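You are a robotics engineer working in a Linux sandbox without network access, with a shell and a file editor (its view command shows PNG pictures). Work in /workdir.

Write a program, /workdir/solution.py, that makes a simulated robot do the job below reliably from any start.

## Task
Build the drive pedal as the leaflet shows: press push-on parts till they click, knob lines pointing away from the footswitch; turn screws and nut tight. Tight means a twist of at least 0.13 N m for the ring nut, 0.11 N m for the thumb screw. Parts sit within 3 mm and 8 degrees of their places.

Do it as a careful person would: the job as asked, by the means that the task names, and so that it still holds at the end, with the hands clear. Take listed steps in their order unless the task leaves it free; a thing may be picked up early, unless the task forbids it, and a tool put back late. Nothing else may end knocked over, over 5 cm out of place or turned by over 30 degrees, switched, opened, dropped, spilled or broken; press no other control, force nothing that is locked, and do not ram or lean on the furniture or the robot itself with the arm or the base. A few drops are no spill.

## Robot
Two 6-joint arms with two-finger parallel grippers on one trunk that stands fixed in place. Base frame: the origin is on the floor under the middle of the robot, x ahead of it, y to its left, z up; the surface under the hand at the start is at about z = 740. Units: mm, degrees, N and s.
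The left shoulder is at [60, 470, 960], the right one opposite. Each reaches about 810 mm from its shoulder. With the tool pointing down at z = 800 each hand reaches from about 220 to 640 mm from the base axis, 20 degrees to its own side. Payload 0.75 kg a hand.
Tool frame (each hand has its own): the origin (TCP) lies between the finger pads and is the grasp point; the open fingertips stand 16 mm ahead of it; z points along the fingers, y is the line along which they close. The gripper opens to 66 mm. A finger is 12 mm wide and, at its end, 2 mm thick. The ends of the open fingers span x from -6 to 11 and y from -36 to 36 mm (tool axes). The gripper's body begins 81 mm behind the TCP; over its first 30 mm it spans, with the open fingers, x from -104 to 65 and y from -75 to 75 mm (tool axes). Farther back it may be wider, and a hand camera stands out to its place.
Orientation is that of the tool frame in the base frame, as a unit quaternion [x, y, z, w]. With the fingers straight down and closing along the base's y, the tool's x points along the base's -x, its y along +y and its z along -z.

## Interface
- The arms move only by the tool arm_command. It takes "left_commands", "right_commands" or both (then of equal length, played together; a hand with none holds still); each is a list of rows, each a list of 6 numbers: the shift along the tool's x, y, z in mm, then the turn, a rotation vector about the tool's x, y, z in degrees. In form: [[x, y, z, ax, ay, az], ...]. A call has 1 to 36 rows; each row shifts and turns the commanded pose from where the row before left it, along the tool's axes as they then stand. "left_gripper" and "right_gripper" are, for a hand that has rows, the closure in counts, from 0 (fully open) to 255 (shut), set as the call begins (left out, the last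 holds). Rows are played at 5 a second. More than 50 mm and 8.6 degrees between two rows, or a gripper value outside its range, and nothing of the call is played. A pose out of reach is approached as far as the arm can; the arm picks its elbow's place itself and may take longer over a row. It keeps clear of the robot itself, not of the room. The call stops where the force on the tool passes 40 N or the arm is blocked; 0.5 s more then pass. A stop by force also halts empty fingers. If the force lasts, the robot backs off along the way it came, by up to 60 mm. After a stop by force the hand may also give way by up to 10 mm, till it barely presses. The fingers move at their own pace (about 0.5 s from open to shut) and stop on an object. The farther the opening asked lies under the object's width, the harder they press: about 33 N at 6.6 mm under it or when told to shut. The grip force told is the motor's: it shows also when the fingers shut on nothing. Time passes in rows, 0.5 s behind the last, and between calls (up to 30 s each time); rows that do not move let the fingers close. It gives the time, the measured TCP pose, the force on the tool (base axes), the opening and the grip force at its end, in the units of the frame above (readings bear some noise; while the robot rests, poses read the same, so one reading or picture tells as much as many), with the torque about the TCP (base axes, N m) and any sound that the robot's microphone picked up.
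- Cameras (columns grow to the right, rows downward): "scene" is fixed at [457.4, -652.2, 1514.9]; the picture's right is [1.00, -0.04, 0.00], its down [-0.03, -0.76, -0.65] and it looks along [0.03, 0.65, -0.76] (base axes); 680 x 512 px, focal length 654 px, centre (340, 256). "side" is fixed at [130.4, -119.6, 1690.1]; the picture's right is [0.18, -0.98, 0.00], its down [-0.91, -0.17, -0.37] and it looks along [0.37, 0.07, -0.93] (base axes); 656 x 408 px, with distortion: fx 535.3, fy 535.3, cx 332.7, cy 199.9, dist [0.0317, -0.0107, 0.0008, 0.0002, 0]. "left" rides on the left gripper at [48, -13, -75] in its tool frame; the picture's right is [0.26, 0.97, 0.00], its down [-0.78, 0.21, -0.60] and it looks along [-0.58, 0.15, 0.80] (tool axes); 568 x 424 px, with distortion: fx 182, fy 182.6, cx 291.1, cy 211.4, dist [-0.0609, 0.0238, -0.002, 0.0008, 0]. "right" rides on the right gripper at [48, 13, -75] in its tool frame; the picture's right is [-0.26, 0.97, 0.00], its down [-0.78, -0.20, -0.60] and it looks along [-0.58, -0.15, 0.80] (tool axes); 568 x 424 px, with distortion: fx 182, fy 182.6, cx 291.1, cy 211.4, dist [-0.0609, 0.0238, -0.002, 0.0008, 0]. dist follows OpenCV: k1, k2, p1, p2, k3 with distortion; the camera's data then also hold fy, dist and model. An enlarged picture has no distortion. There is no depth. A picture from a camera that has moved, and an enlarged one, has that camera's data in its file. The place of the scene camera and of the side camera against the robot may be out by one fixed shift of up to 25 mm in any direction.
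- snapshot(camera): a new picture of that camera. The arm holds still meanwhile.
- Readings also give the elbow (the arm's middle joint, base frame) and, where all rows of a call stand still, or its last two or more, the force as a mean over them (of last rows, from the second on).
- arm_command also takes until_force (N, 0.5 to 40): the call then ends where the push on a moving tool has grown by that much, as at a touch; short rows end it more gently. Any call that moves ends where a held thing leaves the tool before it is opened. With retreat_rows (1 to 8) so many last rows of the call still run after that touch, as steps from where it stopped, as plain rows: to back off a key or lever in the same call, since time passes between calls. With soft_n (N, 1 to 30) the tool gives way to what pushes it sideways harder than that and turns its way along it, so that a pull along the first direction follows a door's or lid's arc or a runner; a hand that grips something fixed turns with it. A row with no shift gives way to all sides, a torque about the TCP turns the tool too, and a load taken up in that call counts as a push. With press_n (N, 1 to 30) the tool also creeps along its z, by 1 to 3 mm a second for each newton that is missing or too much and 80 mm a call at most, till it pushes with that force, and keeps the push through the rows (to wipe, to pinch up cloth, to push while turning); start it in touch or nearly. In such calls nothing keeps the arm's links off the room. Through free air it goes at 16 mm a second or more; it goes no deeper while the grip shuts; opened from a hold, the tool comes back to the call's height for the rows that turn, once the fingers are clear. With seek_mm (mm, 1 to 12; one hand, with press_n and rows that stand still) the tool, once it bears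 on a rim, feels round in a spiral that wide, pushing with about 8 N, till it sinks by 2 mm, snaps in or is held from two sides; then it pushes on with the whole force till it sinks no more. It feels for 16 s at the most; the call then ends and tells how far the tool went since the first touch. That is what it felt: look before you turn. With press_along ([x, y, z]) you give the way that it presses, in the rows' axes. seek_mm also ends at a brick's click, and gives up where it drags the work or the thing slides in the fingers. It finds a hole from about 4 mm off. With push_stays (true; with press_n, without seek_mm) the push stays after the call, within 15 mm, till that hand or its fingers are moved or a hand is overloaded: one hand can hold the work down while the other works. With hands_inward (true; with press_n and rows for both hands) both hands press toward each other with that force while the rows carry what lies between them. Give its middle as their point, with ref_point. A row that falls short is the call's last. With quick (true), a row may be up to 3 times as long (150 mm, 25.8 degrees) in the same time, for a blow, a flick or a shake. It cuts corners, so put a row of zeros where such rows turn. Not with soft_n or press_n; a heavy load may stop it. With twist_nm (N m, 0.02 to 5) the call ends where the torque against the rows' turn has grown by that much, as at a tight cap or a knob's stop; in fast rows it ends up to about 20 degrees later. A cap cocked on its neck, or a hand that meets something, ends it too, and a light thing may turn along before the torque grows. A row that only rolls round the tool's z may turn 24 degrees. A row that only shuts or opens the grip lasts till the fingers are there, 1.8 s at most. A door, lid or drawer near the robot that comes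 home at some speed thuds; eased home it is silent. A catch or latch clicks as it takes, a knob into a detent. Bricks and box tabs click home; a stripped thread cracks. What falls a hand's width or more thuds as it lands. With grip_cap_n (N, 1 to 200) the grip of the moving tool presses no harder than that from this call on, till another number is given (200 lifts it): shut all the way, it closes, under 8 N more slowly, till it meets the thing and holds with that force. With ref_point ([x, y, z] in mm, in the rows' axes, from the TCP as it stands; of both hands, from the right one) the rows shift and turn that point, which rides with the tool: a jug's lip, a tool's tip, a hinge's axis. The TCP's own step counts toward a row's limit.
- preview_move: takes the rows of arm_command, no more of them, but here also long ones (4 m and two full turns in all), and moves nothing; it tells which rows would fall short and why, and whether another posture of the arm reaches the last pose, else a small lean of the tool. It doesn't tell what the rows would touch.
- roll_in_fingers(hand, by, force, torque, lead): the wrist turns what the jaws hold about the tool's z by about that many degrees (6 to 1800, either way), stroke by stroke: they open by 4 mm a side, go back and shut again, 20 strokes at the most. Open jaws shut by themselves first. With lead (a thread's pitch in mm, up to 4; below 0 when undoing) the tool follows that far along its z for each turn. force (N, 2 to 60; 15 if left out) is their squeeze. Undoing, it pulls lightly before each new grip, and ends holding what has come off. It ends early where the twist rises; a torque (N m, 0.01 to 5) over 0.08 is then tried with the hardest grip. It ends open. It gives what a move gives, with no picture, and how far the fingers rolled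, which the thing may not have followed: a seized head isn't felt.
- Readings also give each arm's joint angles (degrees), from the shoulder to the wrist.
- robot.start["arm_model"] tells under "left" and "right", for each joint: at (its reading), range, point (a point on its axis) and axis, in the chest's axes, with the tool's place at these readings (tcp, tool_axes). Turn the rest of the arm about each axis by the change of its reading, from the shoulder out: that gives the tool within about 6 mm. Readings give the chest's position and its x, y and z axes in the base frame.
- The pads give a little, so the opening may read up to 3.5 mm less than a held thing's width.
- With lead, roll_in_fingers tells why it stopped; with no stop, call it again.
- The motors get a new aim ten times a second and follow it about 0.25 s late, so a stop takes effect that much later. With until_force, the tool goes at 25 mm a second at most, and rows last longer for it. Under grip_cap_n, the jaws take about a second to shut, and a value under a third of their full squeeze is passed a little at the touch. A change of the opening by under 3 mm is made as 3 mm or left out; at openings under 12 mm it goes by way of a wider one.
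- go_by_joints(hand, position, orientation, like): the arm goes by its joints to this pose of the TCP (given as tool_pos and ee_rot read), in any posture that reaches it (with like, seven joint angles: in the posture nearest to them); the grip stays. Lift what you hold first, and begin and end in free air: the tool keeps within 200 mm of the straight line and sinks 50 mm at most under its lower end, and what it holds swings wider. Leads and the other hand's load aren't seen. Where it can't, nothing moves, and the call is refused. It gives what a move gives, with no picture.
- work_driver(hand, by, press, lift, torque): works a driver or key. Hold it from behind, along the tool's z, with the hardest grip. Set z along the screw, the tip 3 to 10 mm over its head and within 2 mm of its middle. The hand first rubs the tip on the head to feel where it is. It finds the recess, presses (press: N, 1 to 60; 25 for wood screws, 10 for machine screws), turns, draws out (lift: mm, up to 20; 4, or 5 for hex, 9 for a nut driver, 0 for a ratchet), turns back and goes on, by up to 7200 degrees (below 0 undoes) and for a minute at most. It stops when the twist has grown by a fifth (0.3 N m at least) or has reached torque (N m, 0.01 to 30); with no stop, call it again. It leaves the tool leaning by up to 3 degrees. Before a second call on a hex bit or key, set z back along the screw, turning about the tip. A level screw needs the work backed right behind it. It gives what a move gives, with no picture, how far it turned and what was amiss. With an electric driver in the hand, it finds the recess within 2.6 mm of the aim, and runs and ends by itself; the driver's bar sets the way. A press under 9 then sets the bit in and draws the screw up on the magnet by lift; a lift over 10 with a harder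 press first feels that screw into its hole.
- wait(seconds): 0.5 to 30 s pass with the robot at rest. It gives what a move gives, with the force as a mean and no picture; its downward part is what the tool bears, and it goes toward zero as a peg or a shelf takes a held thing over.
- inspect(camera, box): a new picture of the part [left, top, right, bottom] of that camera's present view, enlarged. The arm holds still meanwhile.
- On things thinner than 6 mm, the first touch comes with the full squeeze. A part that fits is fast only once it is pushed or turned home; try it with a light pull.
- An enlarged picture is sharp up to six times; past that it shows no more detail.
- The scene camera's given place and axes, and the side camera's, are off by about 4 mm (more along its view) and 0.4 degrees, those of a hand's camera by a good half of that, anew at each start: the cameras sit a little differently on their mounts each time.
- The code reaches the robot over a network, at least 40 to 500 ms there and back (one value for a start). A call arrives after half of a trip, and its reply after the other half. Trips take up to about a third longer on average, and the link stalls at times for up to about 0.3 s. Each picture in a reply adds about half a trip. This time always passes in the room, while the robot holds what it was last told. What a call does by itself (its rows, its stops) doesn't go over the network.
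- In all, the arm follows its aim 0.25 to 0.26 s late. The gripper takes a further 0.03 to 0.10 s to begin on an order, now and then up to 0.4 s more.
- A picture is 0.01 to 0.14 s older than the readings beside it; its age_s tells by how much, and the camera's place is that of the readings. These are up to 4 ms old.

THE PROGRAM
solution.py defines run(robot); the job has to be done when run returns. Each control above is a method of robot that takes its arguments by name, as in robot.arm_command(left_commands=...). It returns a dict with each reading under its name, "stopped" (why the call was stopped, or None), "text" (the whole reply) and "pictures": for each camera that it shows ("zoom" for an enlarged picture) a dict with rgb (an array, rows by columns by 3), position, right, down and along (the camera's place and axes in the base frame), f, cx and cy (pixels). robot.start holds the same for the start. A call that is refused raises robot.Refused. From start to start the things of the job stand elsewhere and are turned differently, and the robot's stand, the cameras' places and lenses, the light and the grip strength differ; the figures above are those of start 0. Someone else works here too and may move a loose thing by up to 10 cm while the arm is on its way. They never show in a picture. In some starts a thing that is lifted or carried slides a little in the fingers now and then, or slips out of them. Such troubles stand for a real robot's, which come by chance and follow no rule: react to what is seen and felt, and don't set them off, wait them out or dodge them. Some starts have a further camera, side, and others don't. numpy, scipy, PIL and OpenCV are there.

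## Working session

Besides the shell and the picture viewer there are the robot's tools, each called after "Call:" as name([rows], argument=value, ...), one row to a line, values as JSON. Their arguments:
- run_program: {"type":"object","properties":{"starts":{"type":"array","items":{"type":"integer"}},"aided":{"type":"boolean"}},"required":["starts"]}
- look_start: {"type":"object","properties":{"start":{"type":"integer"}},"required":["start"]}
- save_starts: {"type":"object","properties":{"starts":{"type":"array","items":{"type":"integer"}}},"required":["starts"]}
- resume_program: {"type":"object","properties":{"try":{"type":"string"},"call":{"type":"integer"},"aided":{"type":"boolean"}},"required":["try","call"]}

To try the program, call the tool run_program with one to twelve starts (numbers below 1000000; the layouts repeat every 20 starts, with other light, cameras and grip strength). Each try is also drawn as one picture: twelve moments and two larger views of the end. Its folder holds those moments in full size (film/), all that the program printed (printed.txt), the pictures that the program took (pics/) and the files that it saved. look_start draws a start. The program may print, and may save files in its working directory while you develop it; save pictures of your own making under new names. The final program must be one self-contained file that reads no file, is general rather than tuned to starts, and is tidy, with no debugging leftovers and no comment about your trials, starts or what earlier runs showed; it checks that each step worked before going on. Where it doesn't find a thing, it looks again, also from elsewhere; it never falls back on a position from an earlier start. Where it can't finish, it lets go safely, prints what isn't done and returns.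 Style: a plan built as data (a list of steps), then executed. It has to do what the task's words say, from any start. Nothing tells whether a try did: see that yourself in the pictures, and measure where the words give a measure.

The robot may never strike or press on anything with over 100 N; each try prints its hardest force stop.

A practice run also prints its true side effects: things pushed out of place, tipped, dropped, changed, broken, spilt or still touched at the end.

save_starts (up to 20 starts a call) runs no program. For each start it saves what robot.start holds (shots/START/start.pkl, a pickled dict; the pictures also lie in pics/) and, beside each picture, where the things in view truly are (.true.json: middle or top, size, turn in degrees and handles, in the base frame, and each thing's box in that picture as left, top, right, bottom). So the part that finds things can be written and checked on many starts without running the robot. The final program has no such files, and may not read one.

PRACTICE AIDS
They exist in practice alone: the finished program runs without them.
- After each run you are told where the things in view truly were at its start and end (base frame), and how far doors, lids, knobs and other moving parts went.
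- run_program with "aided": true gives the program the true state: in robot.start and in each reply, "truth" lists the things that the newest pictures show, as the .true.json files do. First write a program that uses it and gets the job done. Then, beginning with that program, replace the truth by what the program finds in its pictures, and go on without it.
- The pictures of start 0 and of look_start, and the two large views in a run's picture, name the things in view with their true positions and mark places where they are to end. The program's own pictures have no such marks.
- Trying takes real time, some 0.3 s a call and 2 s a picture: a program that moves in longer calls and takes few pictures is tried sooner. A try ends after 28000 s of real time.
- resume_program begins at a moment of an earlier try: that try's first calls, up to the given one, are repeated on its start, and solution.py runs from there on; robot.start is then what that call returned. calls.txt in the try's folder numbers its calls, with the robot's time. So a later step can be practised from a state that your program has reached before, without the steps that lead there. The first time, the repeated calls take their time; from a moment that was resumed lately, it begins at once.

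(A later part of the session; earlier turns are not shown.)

Call:
run_program(starts=[140,141,142,143,144,145,146,147,148,149,150,151])

```text
start 140: the program ran to its end; ended at 3670 s after 1815 calls; force stops 0; side effects: none; picture: runs/056_start140/film.png
truly, at the start (base frame, mm): block battery middle [395.0, 115.0, 753.0], turned -48.0 degrees; circuit board middle [530.0, 126.0, 781.0], turned -90.0 degrees; pedal shell middle [530.0, 40.0, 766.0], turned -90.0 degrees; nylon washer middle [545.0, -150.0, 758.0], turned -90.0 degrees; transistor middle [543.0, -234.0, 753.0], turned -134.0 degrees; transistor middle [674.0, -281.0, 745.0], turned -11.0 degrees; transistor middle [559.0, -126.0, 753.0], turned 75.0 degrees; blue capacitor middle [533.0, -165.0, 754.0], turned -156.0 degrees; yellow capacitor middle [615.0, -282.0, 766.0], turned -90.0 degrees; red lamp middle [585.0, -308.0, 753.0], turned 54.0 degrees; ring nut middle [545.0, -205.0, 761.0], turned -90.0 degrees; footswitch cap middle [402.0, -141.0, 751.0], turned 76.0 degrees; pointer knob middle [509.0, -202.0, 757.0], turned -177.0 degrees; pointer knob middle [424.0, -260.0, 757.0], turned 173.0 degrees; pointer knob middle [465.0, -331.0, 757.0], turned -53.0 degrees; thumb screw middle [587.0, -228.0, 757.0], turned 124.0 degrees
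truly, at the end (base frame, mm): block battery middle [466.0, -61.0, 764.0], turned -90.0 degrees; circuit board middle [543.0, -61.0, 787.0], turned -91.0 degrees; pedal shell middle [529.0, -61.0, 773.0], turned -90.0 degrees; nylon washer middle [495.0, -61.0, 791.0], turned -94.0 degrees; transistor middle [542.0, -79.0, 774.0], turned -156.0 degrees; transistor middle [542.0, -43.0, 774.0], turned 147.0 degrees; transistor middle [542.0, -61.0, 774.0], turned 15.0 degrees; blue capacitor middle [517.0, -43.0, 775.0], turned -171.0 degrees; yellow capacitor middle [517.0, -79.0, 775.0], turned 106.0 degrees; red lamp middle [517.0, -61.0, 779.0], turned -167.0 degrees; ring nut middle [494.0, -61.0, 797.0], turned -91.0 degrees; footswitch cap middle [494.0, -61.0, 810.0], turned 10.0 degrees; pointer knob middle [590.0, -76.0, 800.0], turned -92.0 degrees; pointer knob middle [569.0, -61.0, 800.0], turned -93.0 degrees; pointer knob middle [590.0, -47.0, 800.0], turned -88.0 degrees; thumb screw middle [438.0, -60.0, 761.0], turned 138.0 degrees
The pedal is built.

start 141: the program ran to its end; ended at 3920 s after 1696 calls; force stops 0; side effects: none; picture: runs/056_start141/film.png
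truly, at the start (base frame, mm): block battery middle [441.0, 226.0, 756.0], turned -165.0 degrees; circuit board middle [530.0, 126.0, 781.0], turned -90.0 degrees; pedal shell middle [530.0, 40.0, 766.0], turned -90.0 degrees; nylon washer middle [545.0, -150.0, 758.0], turned -90.0 degrees; transistor middle [578.0, -147.0, 753.0], turned 141.0 degrees; transistor middle [592.0, -200.0, 753.0], turned -177.0 degrees; transistor middle [654.0, -155.0, 744.0], turned -17.0 degrees; blue capacitor middle [533.0, -132.0, 754.0], turned 88.0 degrees; yellow capacitor middle [578.0, -326.0, 754.0], turned 162.0 degrees; red lamp middle [615.0, -320.0, 770.0], turned -90.0 degrees; ring nut middle [545.0, -205.0, 761.0], turned -90.0 degrees; footswitch cap middle [378.0, -184.0, 746.0], turned -115.0 degrees; pointer knob middle [346.0, -136.0, 748.0], turned 153.0 degrees; pointer knob middle [367.0, -349.0, 748.0], turned -81.0 degrees; pointer knob middle [327.0, -280.0, 748.0], turned -158.0 degrees; thumb screw middle [640.0, -253.0, 757.0], turned 116.0 degrees
truly, at the end (base frame, mm): block battery middle [464.0, -62.0, 764.0], turned -89.0 degrees; circuit board middle [541.0, -63.0, 787.0], turned -90.0 degrees; pedal shell middle [527.0, -63.0, 773.0], turned -90.0 degrees; nylon washer middle [492.0, -63.0, 791.0], turned -92.0 degrees; transistor middle [540.0, -45.0, 774.0], turned -69.0 degrees; transistor middle [540.0, -81.0, 774.0], turned -29.0 degrees; transistor middle [540.0, -63.0, 774.0], turned -120.0 degrees; blue capacitor middle [515.0, -45.0, 775.0], turned 103.0 degrees; yellow capacitor middle [515.0, -81.0, 775.0], turned -14.0 degrees; red lamp middle [515.0, -63.0, 779.0], turned 164.0 degrees; ring nut middle [492.0, -63.0,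 797.0], turned 48.0 degrees; footswitch cap middle [492.0, -63.0, 810.0], turned -40.0 degrees; pointer knob middle [567.0, -63.0, 800.0], turned -93.0 degrees; pointer knob middle [588.0, -78.0, 800.0], turned -91.0 degrees; pointer knob middle [588.0, -49.0, 800.0], turned -90.0 degrees; thumb screw middle [436.0, -62.0, 761.0], turned -84.0 degrees
The pedal is built.

start 142: the program ran to its end; ended at 3790 s after 1789 calls; force stops 0; side effects: none; picture: runs/056_start142/film.png
truly, at the start (base frame, mm): block battery middle [446.0, 149.0, 757.0], turned 34.0 degrees; circuit board middle [530.0, 76.0, 781.0], turned -90.0 degrees; pedal shell middle [530.0, -10.0, 766.0], turned -90.0 degrees; nylon washer middle [545.0, -200.0, 758.0], turned -90.0 degrees; transistor middle [660.0, -333.0, 745.0], turned 166.0 degrees; transistor middle [643.0, -191.0, 753.0], turned 128.0 degrees; transistor middle [541.0, -225.0, 753.0], turned 84.0 degrees; blue capacitor middle [658.0, -255.0, 745.0], turned 104.0 degrees; yellow capacitor middle [615.0, -332.0, 766.0], turned -90.0 degrees; red lamp middle [581.0, -335.0, 753.0], turned 39.0 degrees; ring nut middle [545.0, -255.0, 761.0], turned -90.0 degrees; footswitch cap middle [387.0, -270.0, 746.0], turned -167.0 degrees; pointer knob middle [500.0, -208.0, 757.0], turned -175.0 degrees; pointer knob middle [513.0, -356.0, 757.0], turned 154.0 degrees; pointer knob middle [458.0, -418.0, 748.0], turned 149.0 degrees; thumb screw middle [686.0, -272.0, 748.0], turned -149.0 degrees
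truly, at the end (base frame, mm): block battery middle [464.0, -111.0, 764.0], turned -90.0 degrees; circuit board middle [542.0, -112.0, 787.0], turned -91.0 degrees; pedal shell middle [527.0, -112.0, 773.0], turned -91.0 degrees; nylon washer middle [493.0, -111.0, 791.0], turned -78.0 degrees; transistor middle [541.0, -94.0, 774.0], turned 44.0 degrees; transistor middle [541.0, -112.0, 774.0], turned 25.0 degrees; transistor middle [540.0, -130.0, 774.0], turned -178.0 degrees; blue capacitor middle [516.0, -93.0, 775.0], turned 176.0 degrees; yellow capacitor middle [515.0, -129.0, 775.0], turned -105.0 degrees; red lamp middle [516.0, -111.0, 779.0], turned 15.0 degrees; ring nut middle [493.0, -111.0, 797.0], turned 161.0 degrees; footswitch cap middle [493.0, -111.0, 810.0], turned -106.0 degrees; pointer knob middle [589.0, -98.0, 800.0], turned -89.0 degrees; pointer knob middle [588.0, -127.0, 800.0], turned -94.0 degrees; pointer knob middle [568.0, -112.0, 800.0], turned -90.0 degrees; thumb screw middle [437.0, -111.0, 761.0], turned 162.0 degrees
The pedal is built.

start 143: the program ran to its end; ended at 3763 s after 1916 calls; force stops 0; side effects: none; picture: runs/056_start143/film.png
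truly, at the start (base frame, mm): block battery middle [406.0, 165.0, 754.0], turned 84.0 degrees; circuit board middle [562.0, 149.0, 780.0], turned -134.0 degrees; pedal shell middle [530.0, 40.0, 766.0], turned -90.0 degrees; nylon washer middle [545.0, -150.0, 758.0], turned -90.0 degrees; transistor middle [571.0, -133.0, 753.0], turned 179.0 degrees; transistor middle [709.0, -263.0, 745.0], turned -79.0 degrees; transistor middle [654.0, -181.0, 744.0], turned -3.0 degrees; blue capacitor middle [667.0, -127.0, 745.0], turned 16.0 degrees; yellow capacitor middle [668.0, -304.0, 745.0], turned 84.0 degrees; red lamp middle [615.0, -320.0, 770.0], turned -90.0 degrees; ring nut middle [545.0, -205.0, 761.0], turned -90.0 degrees; footswitch cap middle [388.0, -210.0, 746.0], turned 154.0 degrees; pointer knob middle [335.0, -124.0, 748.0], turned -157.0 degrees; pointer knob middle [434.0, -256.0, 757.0], turned 156.0 degrees; pointer knob middle [341.0, -336.0, 748.0], turned -168.0 degrees; thumb screw middle [521.0, -247.0, 757.0], turned 167.0 degrees
truly, at the end (base frame, mm): block battery middle [462.0, -63.0, 764.0], turned -91.0 degrees; circuit board middle [540.0, -64.0, 787.0], turned -90.0 degrees; pedal shell middle [526.0, -64.0, 773.0], turned -90.0 degrees; nylon washer middle [491.0, -64.0, 791.0], turned 28.0 degrees; transistor middle [539.0, -64.0, 774.0], turned -33.0 degrees; transistor middle [539.0, -82.0, 774.0], turned 2.0 degrees; transistor middle [539.0, -46.0, 774.0], turned -16.0 degrees; blue capacitor middle [514.0, -46.0, 775.0], turned -31.0 degrees; yellow capacitor middle [514.0, -82.0, 775.0], turned 90.0 degrees; red lamp middle [514.0, -64.0, 779.0], turned 165.0 degrees; ring nut middle [491.0, -64.0, 797.0], turned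 -106.0 degrees; footswitch cap middle [491.0, -64.0, 810.0], turned -92.0 degrees; pointer knob middle [587.0, -79.0, 800.0], turned -91.0 degrees; pointer knob middle [587.0, -50.0, 800.0], turned -92.0 degrees; pointer knob middle [566.0, -64.0, 800.0], turned -90.0 degrees; thumb screw middle [435.0, -64.0, 761.0], turned 25.0 degrees
The pedal is built.

start 144: the program ran to its end; ended at 3278 s after 1571 calls; force stops 0; side effects: none; picture: runs/056_start144/film.png
truly, at the start (base frame, mm): block battery middle [444.0, 213.0, 757.0], turned -38.0 degrees; circuit board middle [559.0, 121.0, 780.0], turned -96.0 degrees; pedal shell middle [530.0, 40.0, 766.0], turned -90.0 degrees; nylon washer middle [545.0, -150.0, 758.0], turned -90.0 degrees; transistor middle [571.0, -129.0, 754.0], turned -9.0 degrees; transistor middle [529.0, -136.0, 754.0], turned -28.0 degrees; transistor middle [656.0, -139.0, 745.0], turned -147.0 degrees; blue capacitor middle [572.0, -255.0, 754.0], turned 33.0 degrees; yellow capacitor middle [583.0, -305.0, 754.0], turned 24.0 degrees; red lamp middle [642.0, -310.0, 753.0], turned -115.0 degrees; ring nut middle [545.0, -205.0, 761.0], turned -90.0 degrees; footswitch cap middle [364.0, -198.0, 746.0], turned 9.0 degrees; pointer knob middle [434.0, -221.0, 757.0], turned 138.0 degrees; pointer knob middle [473.0, -334.0, 757.0], turned -176.0 degrees; pointer knob middle [500.0, -280.0, 757.0], turned 125.0 degrees; thumb screw middle [582.0, -170.0, 757.0], turned 172.0 degrees
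truly, at the end (base frame, mm): block battery middle [463.0, -61.0, 764.0], turned -90.0 degrees; circuit board middle [541.0, -62.0, 787.0], turned -90.0 degrees; pedal shell middle [527.0, -61.0, 773.0], turned -90.0 degrees; nylon washer middle [492.0, -62.0, 791.0], turned -170.0 degrees; transistor middle [540.0, -44.0, 774.0], turned -165.0 degrees; transistor middle [540.0, -80.0, 774.0], turned 28.0 degrees; transistor middle [540.0, -62.0, 774.0], turned -59.0 degrees; blue capacitor middle [515.0, -44.0, 775.0], turned 76.0 degrees; yellow capacitor middle [515.0, -80.0, 775.0], turned -64.0 degrees; red lamp middle [515.0, -62.0, 779.0], turned -133.0 degrees; ring nut middle [492.0, -61.0, 797.0], turned 103.0 degrees; footswitch cap middle [492.0, -61.0, 810.0], turned 112.0 degrees; pointer knob middle [588.0, -77.0, 800.0], turned -90.0 degrees; pointer knob middle [567.0, -62.0, 800.0], turned -90.0 degrees; pointer knob middle [588.0, -48.0, 800.0], turned -90.0 degrees; thumb screw middle [436.0, -61.0, 761.0], turned 82.0 degrees
The pedal is built.

start 145: the program ran to its end; ended at 3671 s after 1800 calls; force stops 0; side effects: none; picture: runs/056_start145/film.png
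truly, at the start (base frame, mm): block battery middle [416.0, 215.0, 757.0], turned -109.0 degrees; circuit board middle [530.0, 126.0, 781.0], turned -90.0 degrees; pedal shell middle [530.0, 40.0, 766.0], turned -90.0 degrees; nylon washer middle [545.0, -150.0, 758.0], turned -90.0 degrees; transistor middle [587.0, -117.0, 753.0], turned 159.0 degrees; transistor middle [637.0, -242.0, 753.0], turned 166.0 degrees; transistor middle [574.0, -253.0, 753.0], turned -160.0 degrees; blue capacitor middle [640.0, -276.0, 754.0], turned 101.0 degrees; yellow capacitor middle [569.0, -288.0, 754.0], turned 150.0 degrees; red lamp middle [641.0, -326.0, 753.0], turned 32.0 degrees; ring nut middle [545.0, -205.0, 761.0], turned -90.0 degrees; footswitch cap middle [445.0, -223.0, 755.0], turned 122.0 degrees; pointer knob middle [359.0, -88.0, 748.0], turned -179.0 degrees; pointer knob middle [378.0, -295.0, 748.0], turned 140.0 degrees; pointer knob middle [496.0, -285.0, 757.0], turned -128.0 degrees; thumb screw middle [679.0, -256.0, 748.0], turned -13.0 degrees
truly, at the end (base frame, mm): block battery middle [469.0, -60.0, 765.0], turned -90.0 degrees; circuit board middle [546.0, -60.0, 788.0], turned -90.0 degrees; pedal shell middle [532.0, -60.0, 774.0], turned -90.0 degrees; nylon washer middle [497.0, -60.0, 792.0], turned 29.0 degrees; transistor middle [545.0, -78.0, 775.0], turned 0.0 degrees; transistor middle [545.0, -60.0, 775.0], turned -125.0 degrees; transistor middle [545.0, -42.0, 775.0], turned 44.0 degrees; blue capacitor middle [520.0, -42.0, 776.0], turned -43.0 degrees; yellow capacitor middle [520.0, -78.0, 776.0], turned -95.0 degrees; red lamp middle [520.0, -60.0, 781.0], turned 134.0 degrees; ring nut middle [497.0, -60.0, 798.0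], turned 26.0 degrees; footswitch cap middle [497.0, -60.0, 811.0], turned -73.0 degrees; pointer knob middle [593.0, -75.0, 802.0], turned -90.0 degrees; pointer knob middle [572.0, -60.0, 802.0], turned -93.0 degrees; pointer knob middle [593.0, -46.0, 802.0], turned -91.0 degrees; thumb screw middle [621.0, -60.0, 764.0], turned -25.0 degrees
The pedal is built.

start 146: the program ran to its end; ended at 3511 s after 1606 calls; force stops 0; side effects: none; picture: runs/056_start146/film.png
truly, at the start (base frame, mm): block battery middle [434.0, 240.0, 757.0], turned -23.0 degrees; circuit board middle [554.0, 190.0, 780.0], turned 98.0 degrees; pedal shell middle [530.0, 90.0, 766.0], turned -90.0 degrees; nylon washer middle [545.0, -100.0, 758.0], turned -90.0 degrees; transistor middle [641.0, -75.0, 754.0], turned -47.0 degrees; transistor middle [586.0, -78.0, 754.0], turned -65.0 degrees; transistor middle [684.0, -219.0, 745.0], turned 133.0 degrees; blue capacitor middle [523.0, -114.0, 754.0], turned -47.0 degrees; yellow capacitor middle [615.0, -232.0, 766.0], turned -90.0 degrees; red lamp middle [615.0, -270.0, 770.0], turned -90.0 degrees; ring nut middle [545.0, -155.0, 761.0], turned -90.0 degrees; footswitch cap middle [408.0, -152.0, 751.0], turned -122.0 degrees; pointer knob middle [482.0, -88.0, 757.0], turned 123.0 degrees; pointer knob middle [402.0, -194.0, 749.0], turned -89.0 degrees; pointer knob middle [495.0, -267.0, 757.0], turned 89.0 degrees; thumb screw middle [545.0, -213.0, 765.0], turned -90.0 degrees
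truly, at the end (base frame, mm): block battery middle [465.0, -11.0, 764.0], turned -90.0 degrees; circuit board middle [542.0, -11.0, 787.0], turned -91.0 degrees; pedal shell middle [528.0, -11.0, 773.0], turned -91.0 degrees; nylon washer middle [493.0, -10.0, 791.0], turned 47.0 degrees; transistor middle [541.0, 7.0, 774.0], turned 119.0 degrees; transistor middle [541.0, -29.0, 774.0], turned -20.0 degrees; transistor middle [541.0, -11.0, 774.0], turned -105.0 degrees; blue capacitor middle [516.0, 7.0, 775.0], turned 165.0 degrees; yellow capacitor middle [516.0, -29.0, 775.0], turned 77.0 degrees; red lamp middle [516.0, -11.0, 779.0], turned -166.0 degrees; ring nut middle [493.0, -11.0, 797.0], turned 105.0 degrees; footswitch cap middle [493.0, -11.0, 810.0], turned -177.0 degrees; pointer knob middle [589.0, 3.0, 800.0], turned -86.0 degrees; pointer knob middle [568.0, -12.0, 800.0], turned -91.0 degrees; pointer knob middle [589.0, -26.0, 800.0], turned -90.0 degrees; thumb screw middle [617.0, -12.0, 761.0], turned 10.0 degrees
The pedal is built.

start 147: the program ran to its end; ended at 3737 s after 1714 calls; force stops 0; side effects: none; picture: runs/056_start147/film.png
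truly, at the start (base frame, mm): block battery middle [434.0, 211.0, 757.0], turned -36.0 degrees; circuit board middle [562.0, 152.0, 779.0], turned 96.0 degrees; pedal shell middle [530.0, 40.0, 766.0], turned -90.0 degrees; nylon washer middle [545.0, -150.0, 758.0], turned -90.0 degrees; transistor middle [654.0, -213.0, 745.0], turned 45.0 degrees; transistor middle [587.0, -260.0, 753.0], turned -93.0 degrees; transistor middle [527.0, -270.0, 753.0], turned 4.0 degrees; blue capacitor middle [660.0, -104.0, 745.0], turned -90.0 degrees; yellow capacitor middle [615.0, -282.0, 766.0], turned -90.0 degrees; red lamp middle [595.0, -329.0, 753.0], turned -16.0 degrees; ring nut middle [545.0, -205.0, 761.0], turned -90.0 degrees; footswitch cap middle [462.0, -197.0, 755.0], turned 76.0 degrees; pointer knob middle [341.0, -133.0, 748.0], turned 51.0 degrees; pointer knob middle [349.0, -305.0, 748.0], turned 175.0 degrees; pointer knob middle [388.0, -315.0, 748.0], turned 9.0 degrees; thumb screw middle [576.0, -207.0, 757.0], turned 87.0 degrees
truly, at the end (base frame, mm): block battery middle [464.0, -61.0, 764.0], turned -90.0 degrees; circuit board middle [542.0, -61.0, 787.0], turned -90.0 degrees; pedal shell middle [527.0, -61.0, 773.0], turned -90.0 degrees; nylon washer middle [492.0, -61.0, 791.0], turned 159.0 degrees; transistor middle [541.0, -43.0, 774.0], turned -135.0 degrees; transistor middle [540.0, -79.0, 774.0], turned -79.0 degrees; transistor middle [540.0, -61.0, 774.0], turned -90.0 degrees; blue capacitor middle [516.0, -42.0, 775.0], turned 109.0 degrees; yellow capacitor middle [515.0, -78.0, 775.0], turned 60.0 degrees; red lamp middle [515.0, -60.0, 779.0], turned -107.0 degrees; ring nut middle [492.0, -60.0, 797.0], turned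 121.0 degrees; footswitch cap middle [492.0, -60.0, 810.0], turned 166.0 degrees; pointer knob middle [567.0, -61.0, 800.0], turned -89.0 degrees; pointer knob middle [588.0, -76.0, 800.0], turned -91.0 degrees; pointer knob middle [589.0, -47.0, 800.0], turned -90.0 degrees; thumb screw middle [436.0, -61.0, 761.0], turned 114.0 degrees
The pedal is built.

start 148: the program ran to its end; ended at 19224 s after 6951 calls; force stops 0; side effects: none; picture: runs/056_start148/film.png
truly, at the start (base frame, mm): block battery middle [396.0, 172.0, 753.0], turned 139.0 degrees; circuit board middle [530.0, 126.0, 781.0], turned -90.0 degrees; pedal shell middle [530.0, 40.0, 766.0], turned -90.0 degrees; nylon washer middle [545.0, -150.0, 758.0], turned -90.0 degrees; transistor middle [534.0, -136.0, 753.0], turned 86.0 degrees; transistor middle [578.0, -145.0, 753.0], turned 116.0 degrees; transistor middle [641.0, -267.0, 753.0], turned 55.0 degrees; blue capacitor middle [664.0, -139.0, 745.0], turned -2.0 degrees; yellow capacitor middle [659.0, -298.0, 745.0], turned 2.0 degrees; red lamp middle [585.0, -313.0, 753.0], turned -130.0 degrees; ring nut middle [545.0, -205.0, 761.0], turned -90.0 degrees; footswitch cap middle [409.0, -193.0, 751.0], turned 82.0 degrees; pointer knob middle [323.0, -199.0, 748.0], turned 147.0 degrees; pointer knob middle [428.0, -333.0, 757.0], turned -51.0 degrees; pointer knob middle [367.0, -247.0, 748.0], turned 136.0 degrees; thumb screw middle [664.0, -219.0, 748.0], turned 33.0 degrees
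truly, at the end (base frame, mm): block battery middle [391.0, -171.0, 764.0], turned -89.0 degrees; circuit board middle [469.0, -170.0, 786.0], turned -90.0 degrees; pedal shell middle [454.0, -170.0, 773.0], turned -90.0 degrees; nylon washer middle [460.0, -254.0, 759.0], turned -138.0 degrees; transistor middle [468.0, -171.0, 773.0], turned -33.0 degrees; transistor middle [468.0, -188.0, 773.0], turned -93.0 degrees; transistor middle [468.0, -152.0, 773.0], turned -165.0 degrees; blue capacitor middle [443.0, -153.0, 775.0], turned -62.0 degrees; yellow capacitor middle [443.0, -189.0, 775.0], turned 73.0 degrees; red lamp middle [443.0, -171.0, 779.0], turned 45.0 degrees; ring nut middle [469.0, -315.0, 761.0], turned -89.0 degrees; footswitch cap middle [366.0, -263.0, 755.0], turned 18.0 degrees; pointer knob middle [408.0, -407.0, 760.0], turned -27.0 degrees; pointer knob middle [355.0, -443.0, 757.0], turned -51.0 degrees; pointer knob middle [356.0, -368.0, 759.0], turned -91.0 degrees; thumb screw middle [363.0, -170.0, 761.0], turned -102.0 degrees
Giving up: a washer is not to be seen. Not done: fit the washer at (-49, 0) on the board; fit the nut at (-49, 0) on the board; fit the cap at (-49, 0) on the board; fit the knob at (26, 0) on the board; fit the knob at (47, -14.5) on the board; fit the knob at (47, 14.5) on the board; put the mat back

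start 149: the program ran to its end; ended at 5423 s after 2268 calls; force stops 2, the hardest at 44 N; side effects: none; picture: runs/056_start149/film.png
truly, at the start (base frame, mm): block battery middle [399.0, 159.0, 754.0], turned 140.0 degrees; circuit board middle [569.0, 149.0, 781.0], turned 69.0 degrees; pedal shell middle [530.0, 40.0, 766.0], turned -90.0 degrees; nylon washer middle [545.0, -150.0, 758.0], turned -90.0 degrees; transistor middle [569.0, -153.0, 753.0], turned 119.0 degrees; transistor middle [664.0, -153.0, 744.0], turned -119.0 degrees; transistor middle [580.0, -274.0, 753.0], turned 99.0 degrees; blue capacitor middle [638.0, -130.0, 754.0], turned -81.0 degrees; yellow capacitor middle [615.0, -282.0, 766.0], turned -90.0 degrees; red lamp middle [586.0, -322.0, 753.0], turned -157.0 degrees; ring nut middle [545.0, -205.0, 761.0], turned -90.0 degrees; footswitch cap middle [326.0, -136.0, 746.0], turned 168.0 degrees; pointer knob middle [377.0, -117.0, 748.0], turned -57.0 degrees; pointer knob middle [420.0, -337.0, 757.0], turned -168.0 degrees; pointer knob middle [512.0, -394.0, 748.0], turned -64.0 degrees; thumb screw middle [693.0, -248.0, 748.0], turned 172.0 degrees
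truly, at the end (base frame, mm): block battery middle [467.0, -62.0, 764.0], turned -90.0 degrees; circuit board middle [545.0, -63.0, 787.0], turned -91.0 degrees; pedal shell middle [530.0, -63.0, 773.0], turned -91.0 degrees; nylon washer middle [496.0, -63.0, 791.0], turned -155.0 degrees; transistor middle [544.0, -63.0, 774.0], turned -95.0 degrees; transistor middle [543.0, -81.0, 774.0], turned -151.0 degrees; transistor middle [544.0, -45.0, 774.0], turned 150.0 degrees; blue capacitor middle [519.0, -45.0, 775.0], turned 122.0 degrees; yellow capacitor middle [518.0, -81.0, 775.0], turned -86.0 degrees; red lamp middle [519.0, -63.0, 779.0], turned -17.0 degrees; ring nut middle [496.0, -63.0, 797.0], turned 142.0 degrees; footswitch cap middle [496.0, -63.0, 810.0], turned -128.0 degrees; pointer knob middle [591.0, -78.0, 800.0], turned -93.0 degrees; pointer knob middle [592.0, -49.0, 800.0], turned -90.0 degrees; pointer knob middle [571.0, -64.0, 800.0], turned -91.0 degrees; thumb screw middle [620.0, -64.0, 761.0], turned 143.0 degrees
The pedal is built.

start 150: the program ran to its end; ended at 4231 s after 1974 calls; force stops 0; side effects: none; picture: runs/056_start150/film.png
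truly, at the start (base frame, mm): block battery middle [421.0, 126.0, 757.0], turned 122.0 degrees; circuit board middle [530.0, 76.0, 781.0], turned -90.0 degrees; pedal shell middle [530.0, -10.0, 766.0], turned -90.0 degrees; nylon washer middle [545.0, -200.0, 758.0], turned -90.0 degrees; transistor middle [526.0, -197.0, 753.0], turned 168.0 degrees; transistor middle [627.0, 39.0, 753.0], turned -166.0 degrees; transistor middle [709.0, -318.0, 745.0], turned -94.0 degrees; blue capacitor middle [658.0, -96.0, 745.0], turned -75.0 degrees; yellow capacitor middle [579.0, -369.0, 754.0], turned -118.0 degrees; red lamp middle [615.0, -370.0, 770.0], turned -90.0 degrees; ring nut middle [545.0, -255.0, 761.0], turned -90.0 degrees; footswitch cap middle [432.0, -246.0, 755.0], turned -139.0 degrees; pointer knob middle [338.0, -187.0, 748.0], turned -159.0 degrees; pointer knob middle [494.0, -438.0, 748.0], turned 30.0 degrees; pointer knob middle [439.0, -320.0, 757.0], turned 140.0 degrees; thumb screw middle [576.0, -312.0, 757.0], turned 110.0 degrees
truly, at the end (base frame, mm): block battery middle [465.0, -111.0, 764.0], turned -91.0 degrees; circuit board middle [542.0, -111.0, 787.0], turned -91.0 degrees; pedal shell middle [528.0, -111.0, 773.0], turned -91.0 degrees; nylon washer middle [493.0, -111.0, 791.0], turned -35.0 degrees; transistor middle [541.0, -111.0, 774.0], turned -56.0 degrees; transistor middle [541.0, -93.0, 774.0], turned -130.0 degrees; transistor middle [541.0, -129.0, 774.0], turned 0.0 degrees; blue capacitor middle [516.0, -93.0, 775.0], turned 75.0 degrees; yellow capacitor middle [516.0, -129.0, 775.0], turned -63.0 degrees; red lamp middle [516.0, -111.0, 779.0], turned 120.0 degrees; ring nut middle [493.0, -111.0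, 797.0], turned -169.0 degrees; footswitch cap middle [493.0, -111.0, 810.0], turned 129.0 degrees; pointer knob middle [589.0, -127.0, 800.0], turned -92.0 degrees; pointer knob middle [568.0, -112.0, 800.0], turned -90.0 degrees; pointer knob middle [589.0, -98.0, 800.0], turned -91.0 degrees; thumb screw middle [437.0, -110.0, 761.0], turned 132.0 degrees
The pedal is built.

start 151: the program ran to its end; ended at 4448 s after 1741 calls; force stops 0; side effects: none; picture: runs/056_start151/film.png
truly, at the start (base frame, mm): block battery middle [424.0, 192.0, 757.0], turned -92.0 degrees; circuit board middle [530.0, 126.0, 781.0], turned -90.0 degrees; pedal shell middle [530.0, 40.0, 766.0], turned -90.0 degrees; nylon washer middle [545.0, -150.0, 758.0], turned -90.0 degrees; transistor middle [591.0, -276.0, 753.0], turned 6.0 degrees; transistor middle [655.0, -146.0, 745.0], turned -173.0 degrees; transistor middle [589.0, -119.0, 753.0], turned 60.0 degrees; blue capacitor middle [683.0, -260.0, 745.0], turned 72.0 degrees; yellow capacitor middle [615.0, -282.0, 766.0], turned -90.0 degrees; red lamp middle [615.0, -320.0, 770.0], turned -90.0 degrees; ring nut middle [545.0, -205.0, 761.0], turned -90.0 degrees; footswitch cap middle [425.0, -163.0, 755.0], turned -66.0 degrees; pointer knob middle [396.0, -121.0, 749.0], turned 89.0 degrees; pointer knob middle [434.0, -308.0, 757.0], turned -122.0 degrees; pointer knob middle [438.0, -416.0, 748.0], turned 148.0 degrees; thumb screw middle [675.0, -214.0, 748.0], turned -140.0 degrees
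truly, at the end (base frame, mm): block battery middle [464.0, -66.0, 764.0], turned -90.0 degrees; circuit board middle [542.0, -65.0, 787.0], turned -90.0 degrees; pedal shell middle [528.0, -65.0, 773.0], turned -90.0 degrees; nylon washer middle [493.0, -65.0, 791.0], turned 75.0 degrees; transistor middle [541.0, -83.0, 774.0], turned 59.0 degrees; transistor middle [541.0, -47.0, 774.0], turned -174.0 degrees; transistor middle [541.0, -65.0, 774.0], turned -148.0 degrees; blue capacitor middle [516.0, -47.0, 775.0], turned -179.0 degrees; yellow capacitor middle [516.0, -83.0, 775.0], turned 175.0 degrees; red lamp middle [516.0, -65.0, 779.0], turned -59.0 degrees; ring nut middle [493.0, -65.0, 797.0], turned -98.0 degrees; footswitch cap middle [493.0, -65.0, 810.0], turned -7.0 degrees; pointer knob middle [589.0, -80.0, 800.0], turned -92.0 degrees; pointer knob middle [589.0, -51.0, 800.0], turned -93.0 degrees; pointer knob middle [568.0, -65.0, 800.0], turned -89.0 degrees; thumb screw middle [437.0, -65.0, 761.0], turned -8.0 degrees
The pedal is built.
```

```bash
cd /workdir; ls runs/056_start148 runs/056_start145; cat runs/056_start148/printed.txt; cat runs/056_start145/printed.txt; ls runs/056_start148/pics | wc -l; tail -5 runs/056_start148/calls.txt
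```

```text
runs/056_start145:
calls.txt
film
film.png
pics
printed.txt
solution.py

runs/056_start148:
calls.txt
film
film.png
pics
printed.txt
solution.py
Giving up: a washer is not to be seen. Not done: fit the washer at (-49, 0) on the board; fit the nut at (-49, 0) on the board; fit the cap at (-49, 0) on the board; fit the knob at (26, 0) on the board; fit the knob at (47, -14.5) on the board; fit the knob at (47, 14.5) on the board; put the mat back
The pedal is built.
5528
6947 19216.5 s arm_command
6948 19216.5 s inspect
6949 19218.9 s arm_command
6950 19222.6 s arm_command
6951 19223.7 s arm_command
```

View /workdir/runs/056_start148/film.png

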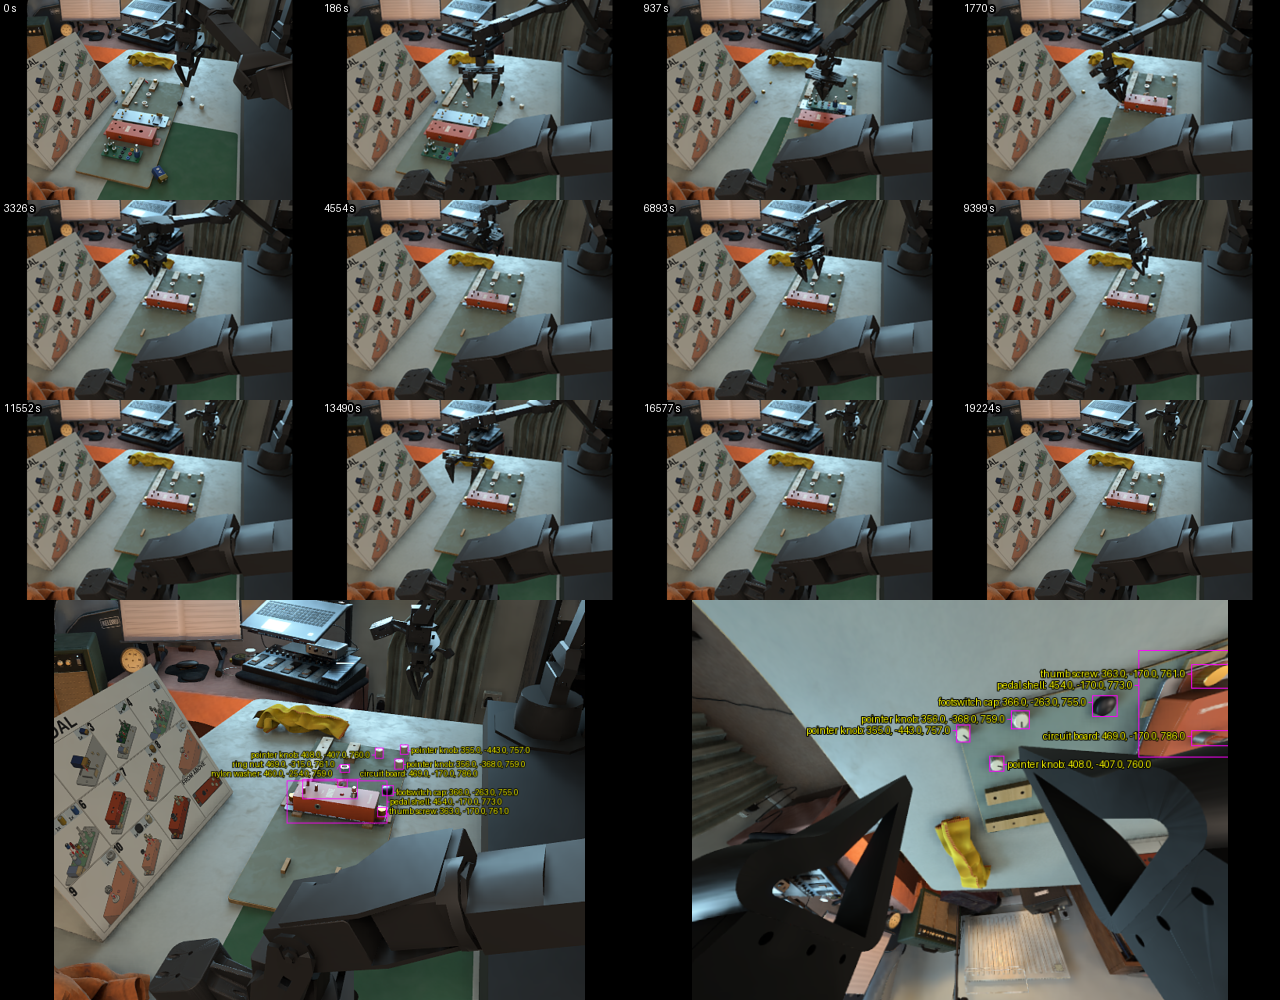

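View /workdir/runs/056_start145/film.png

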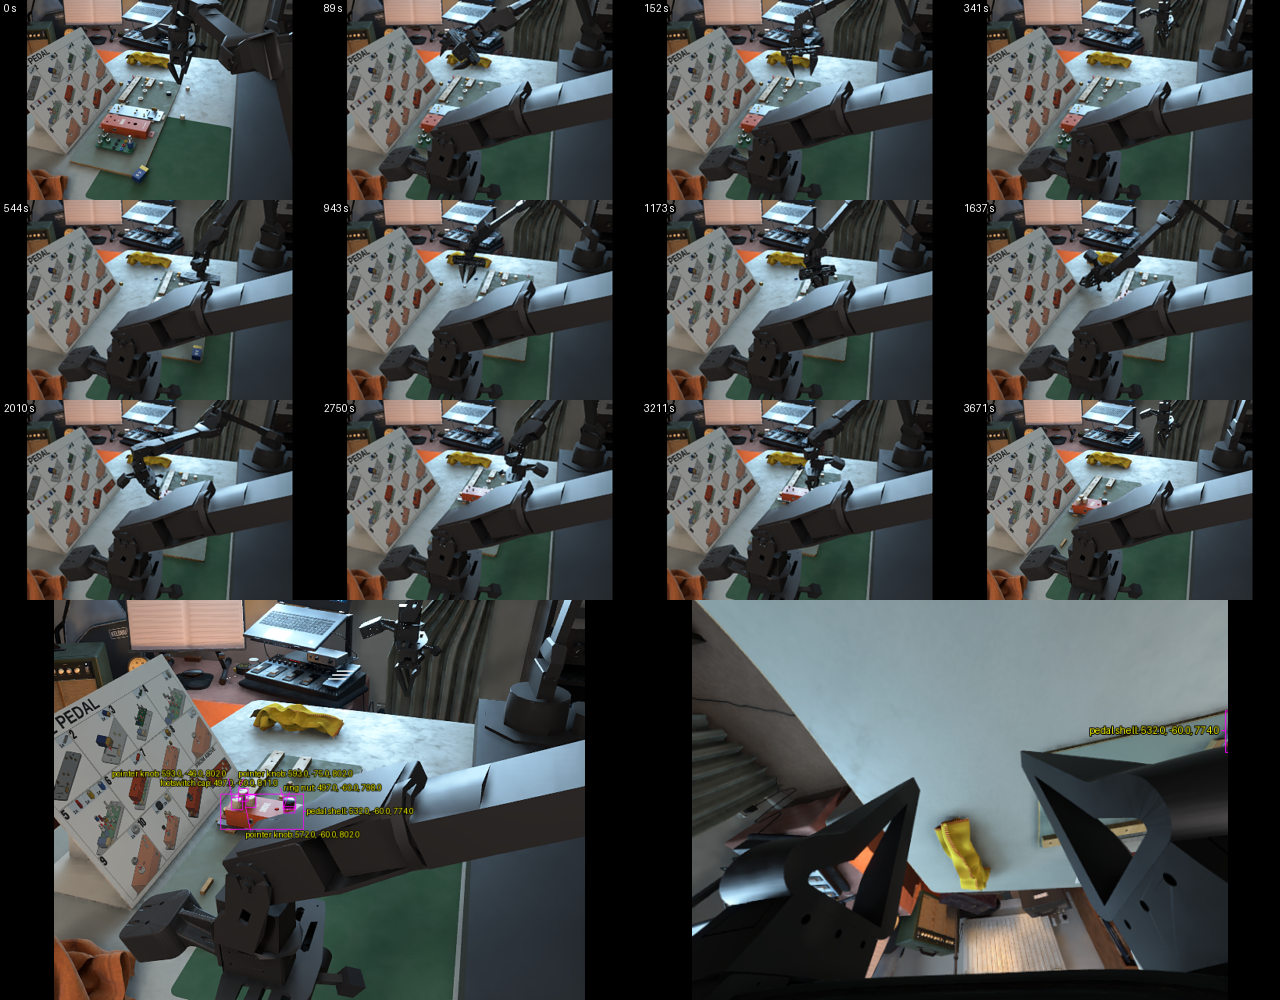

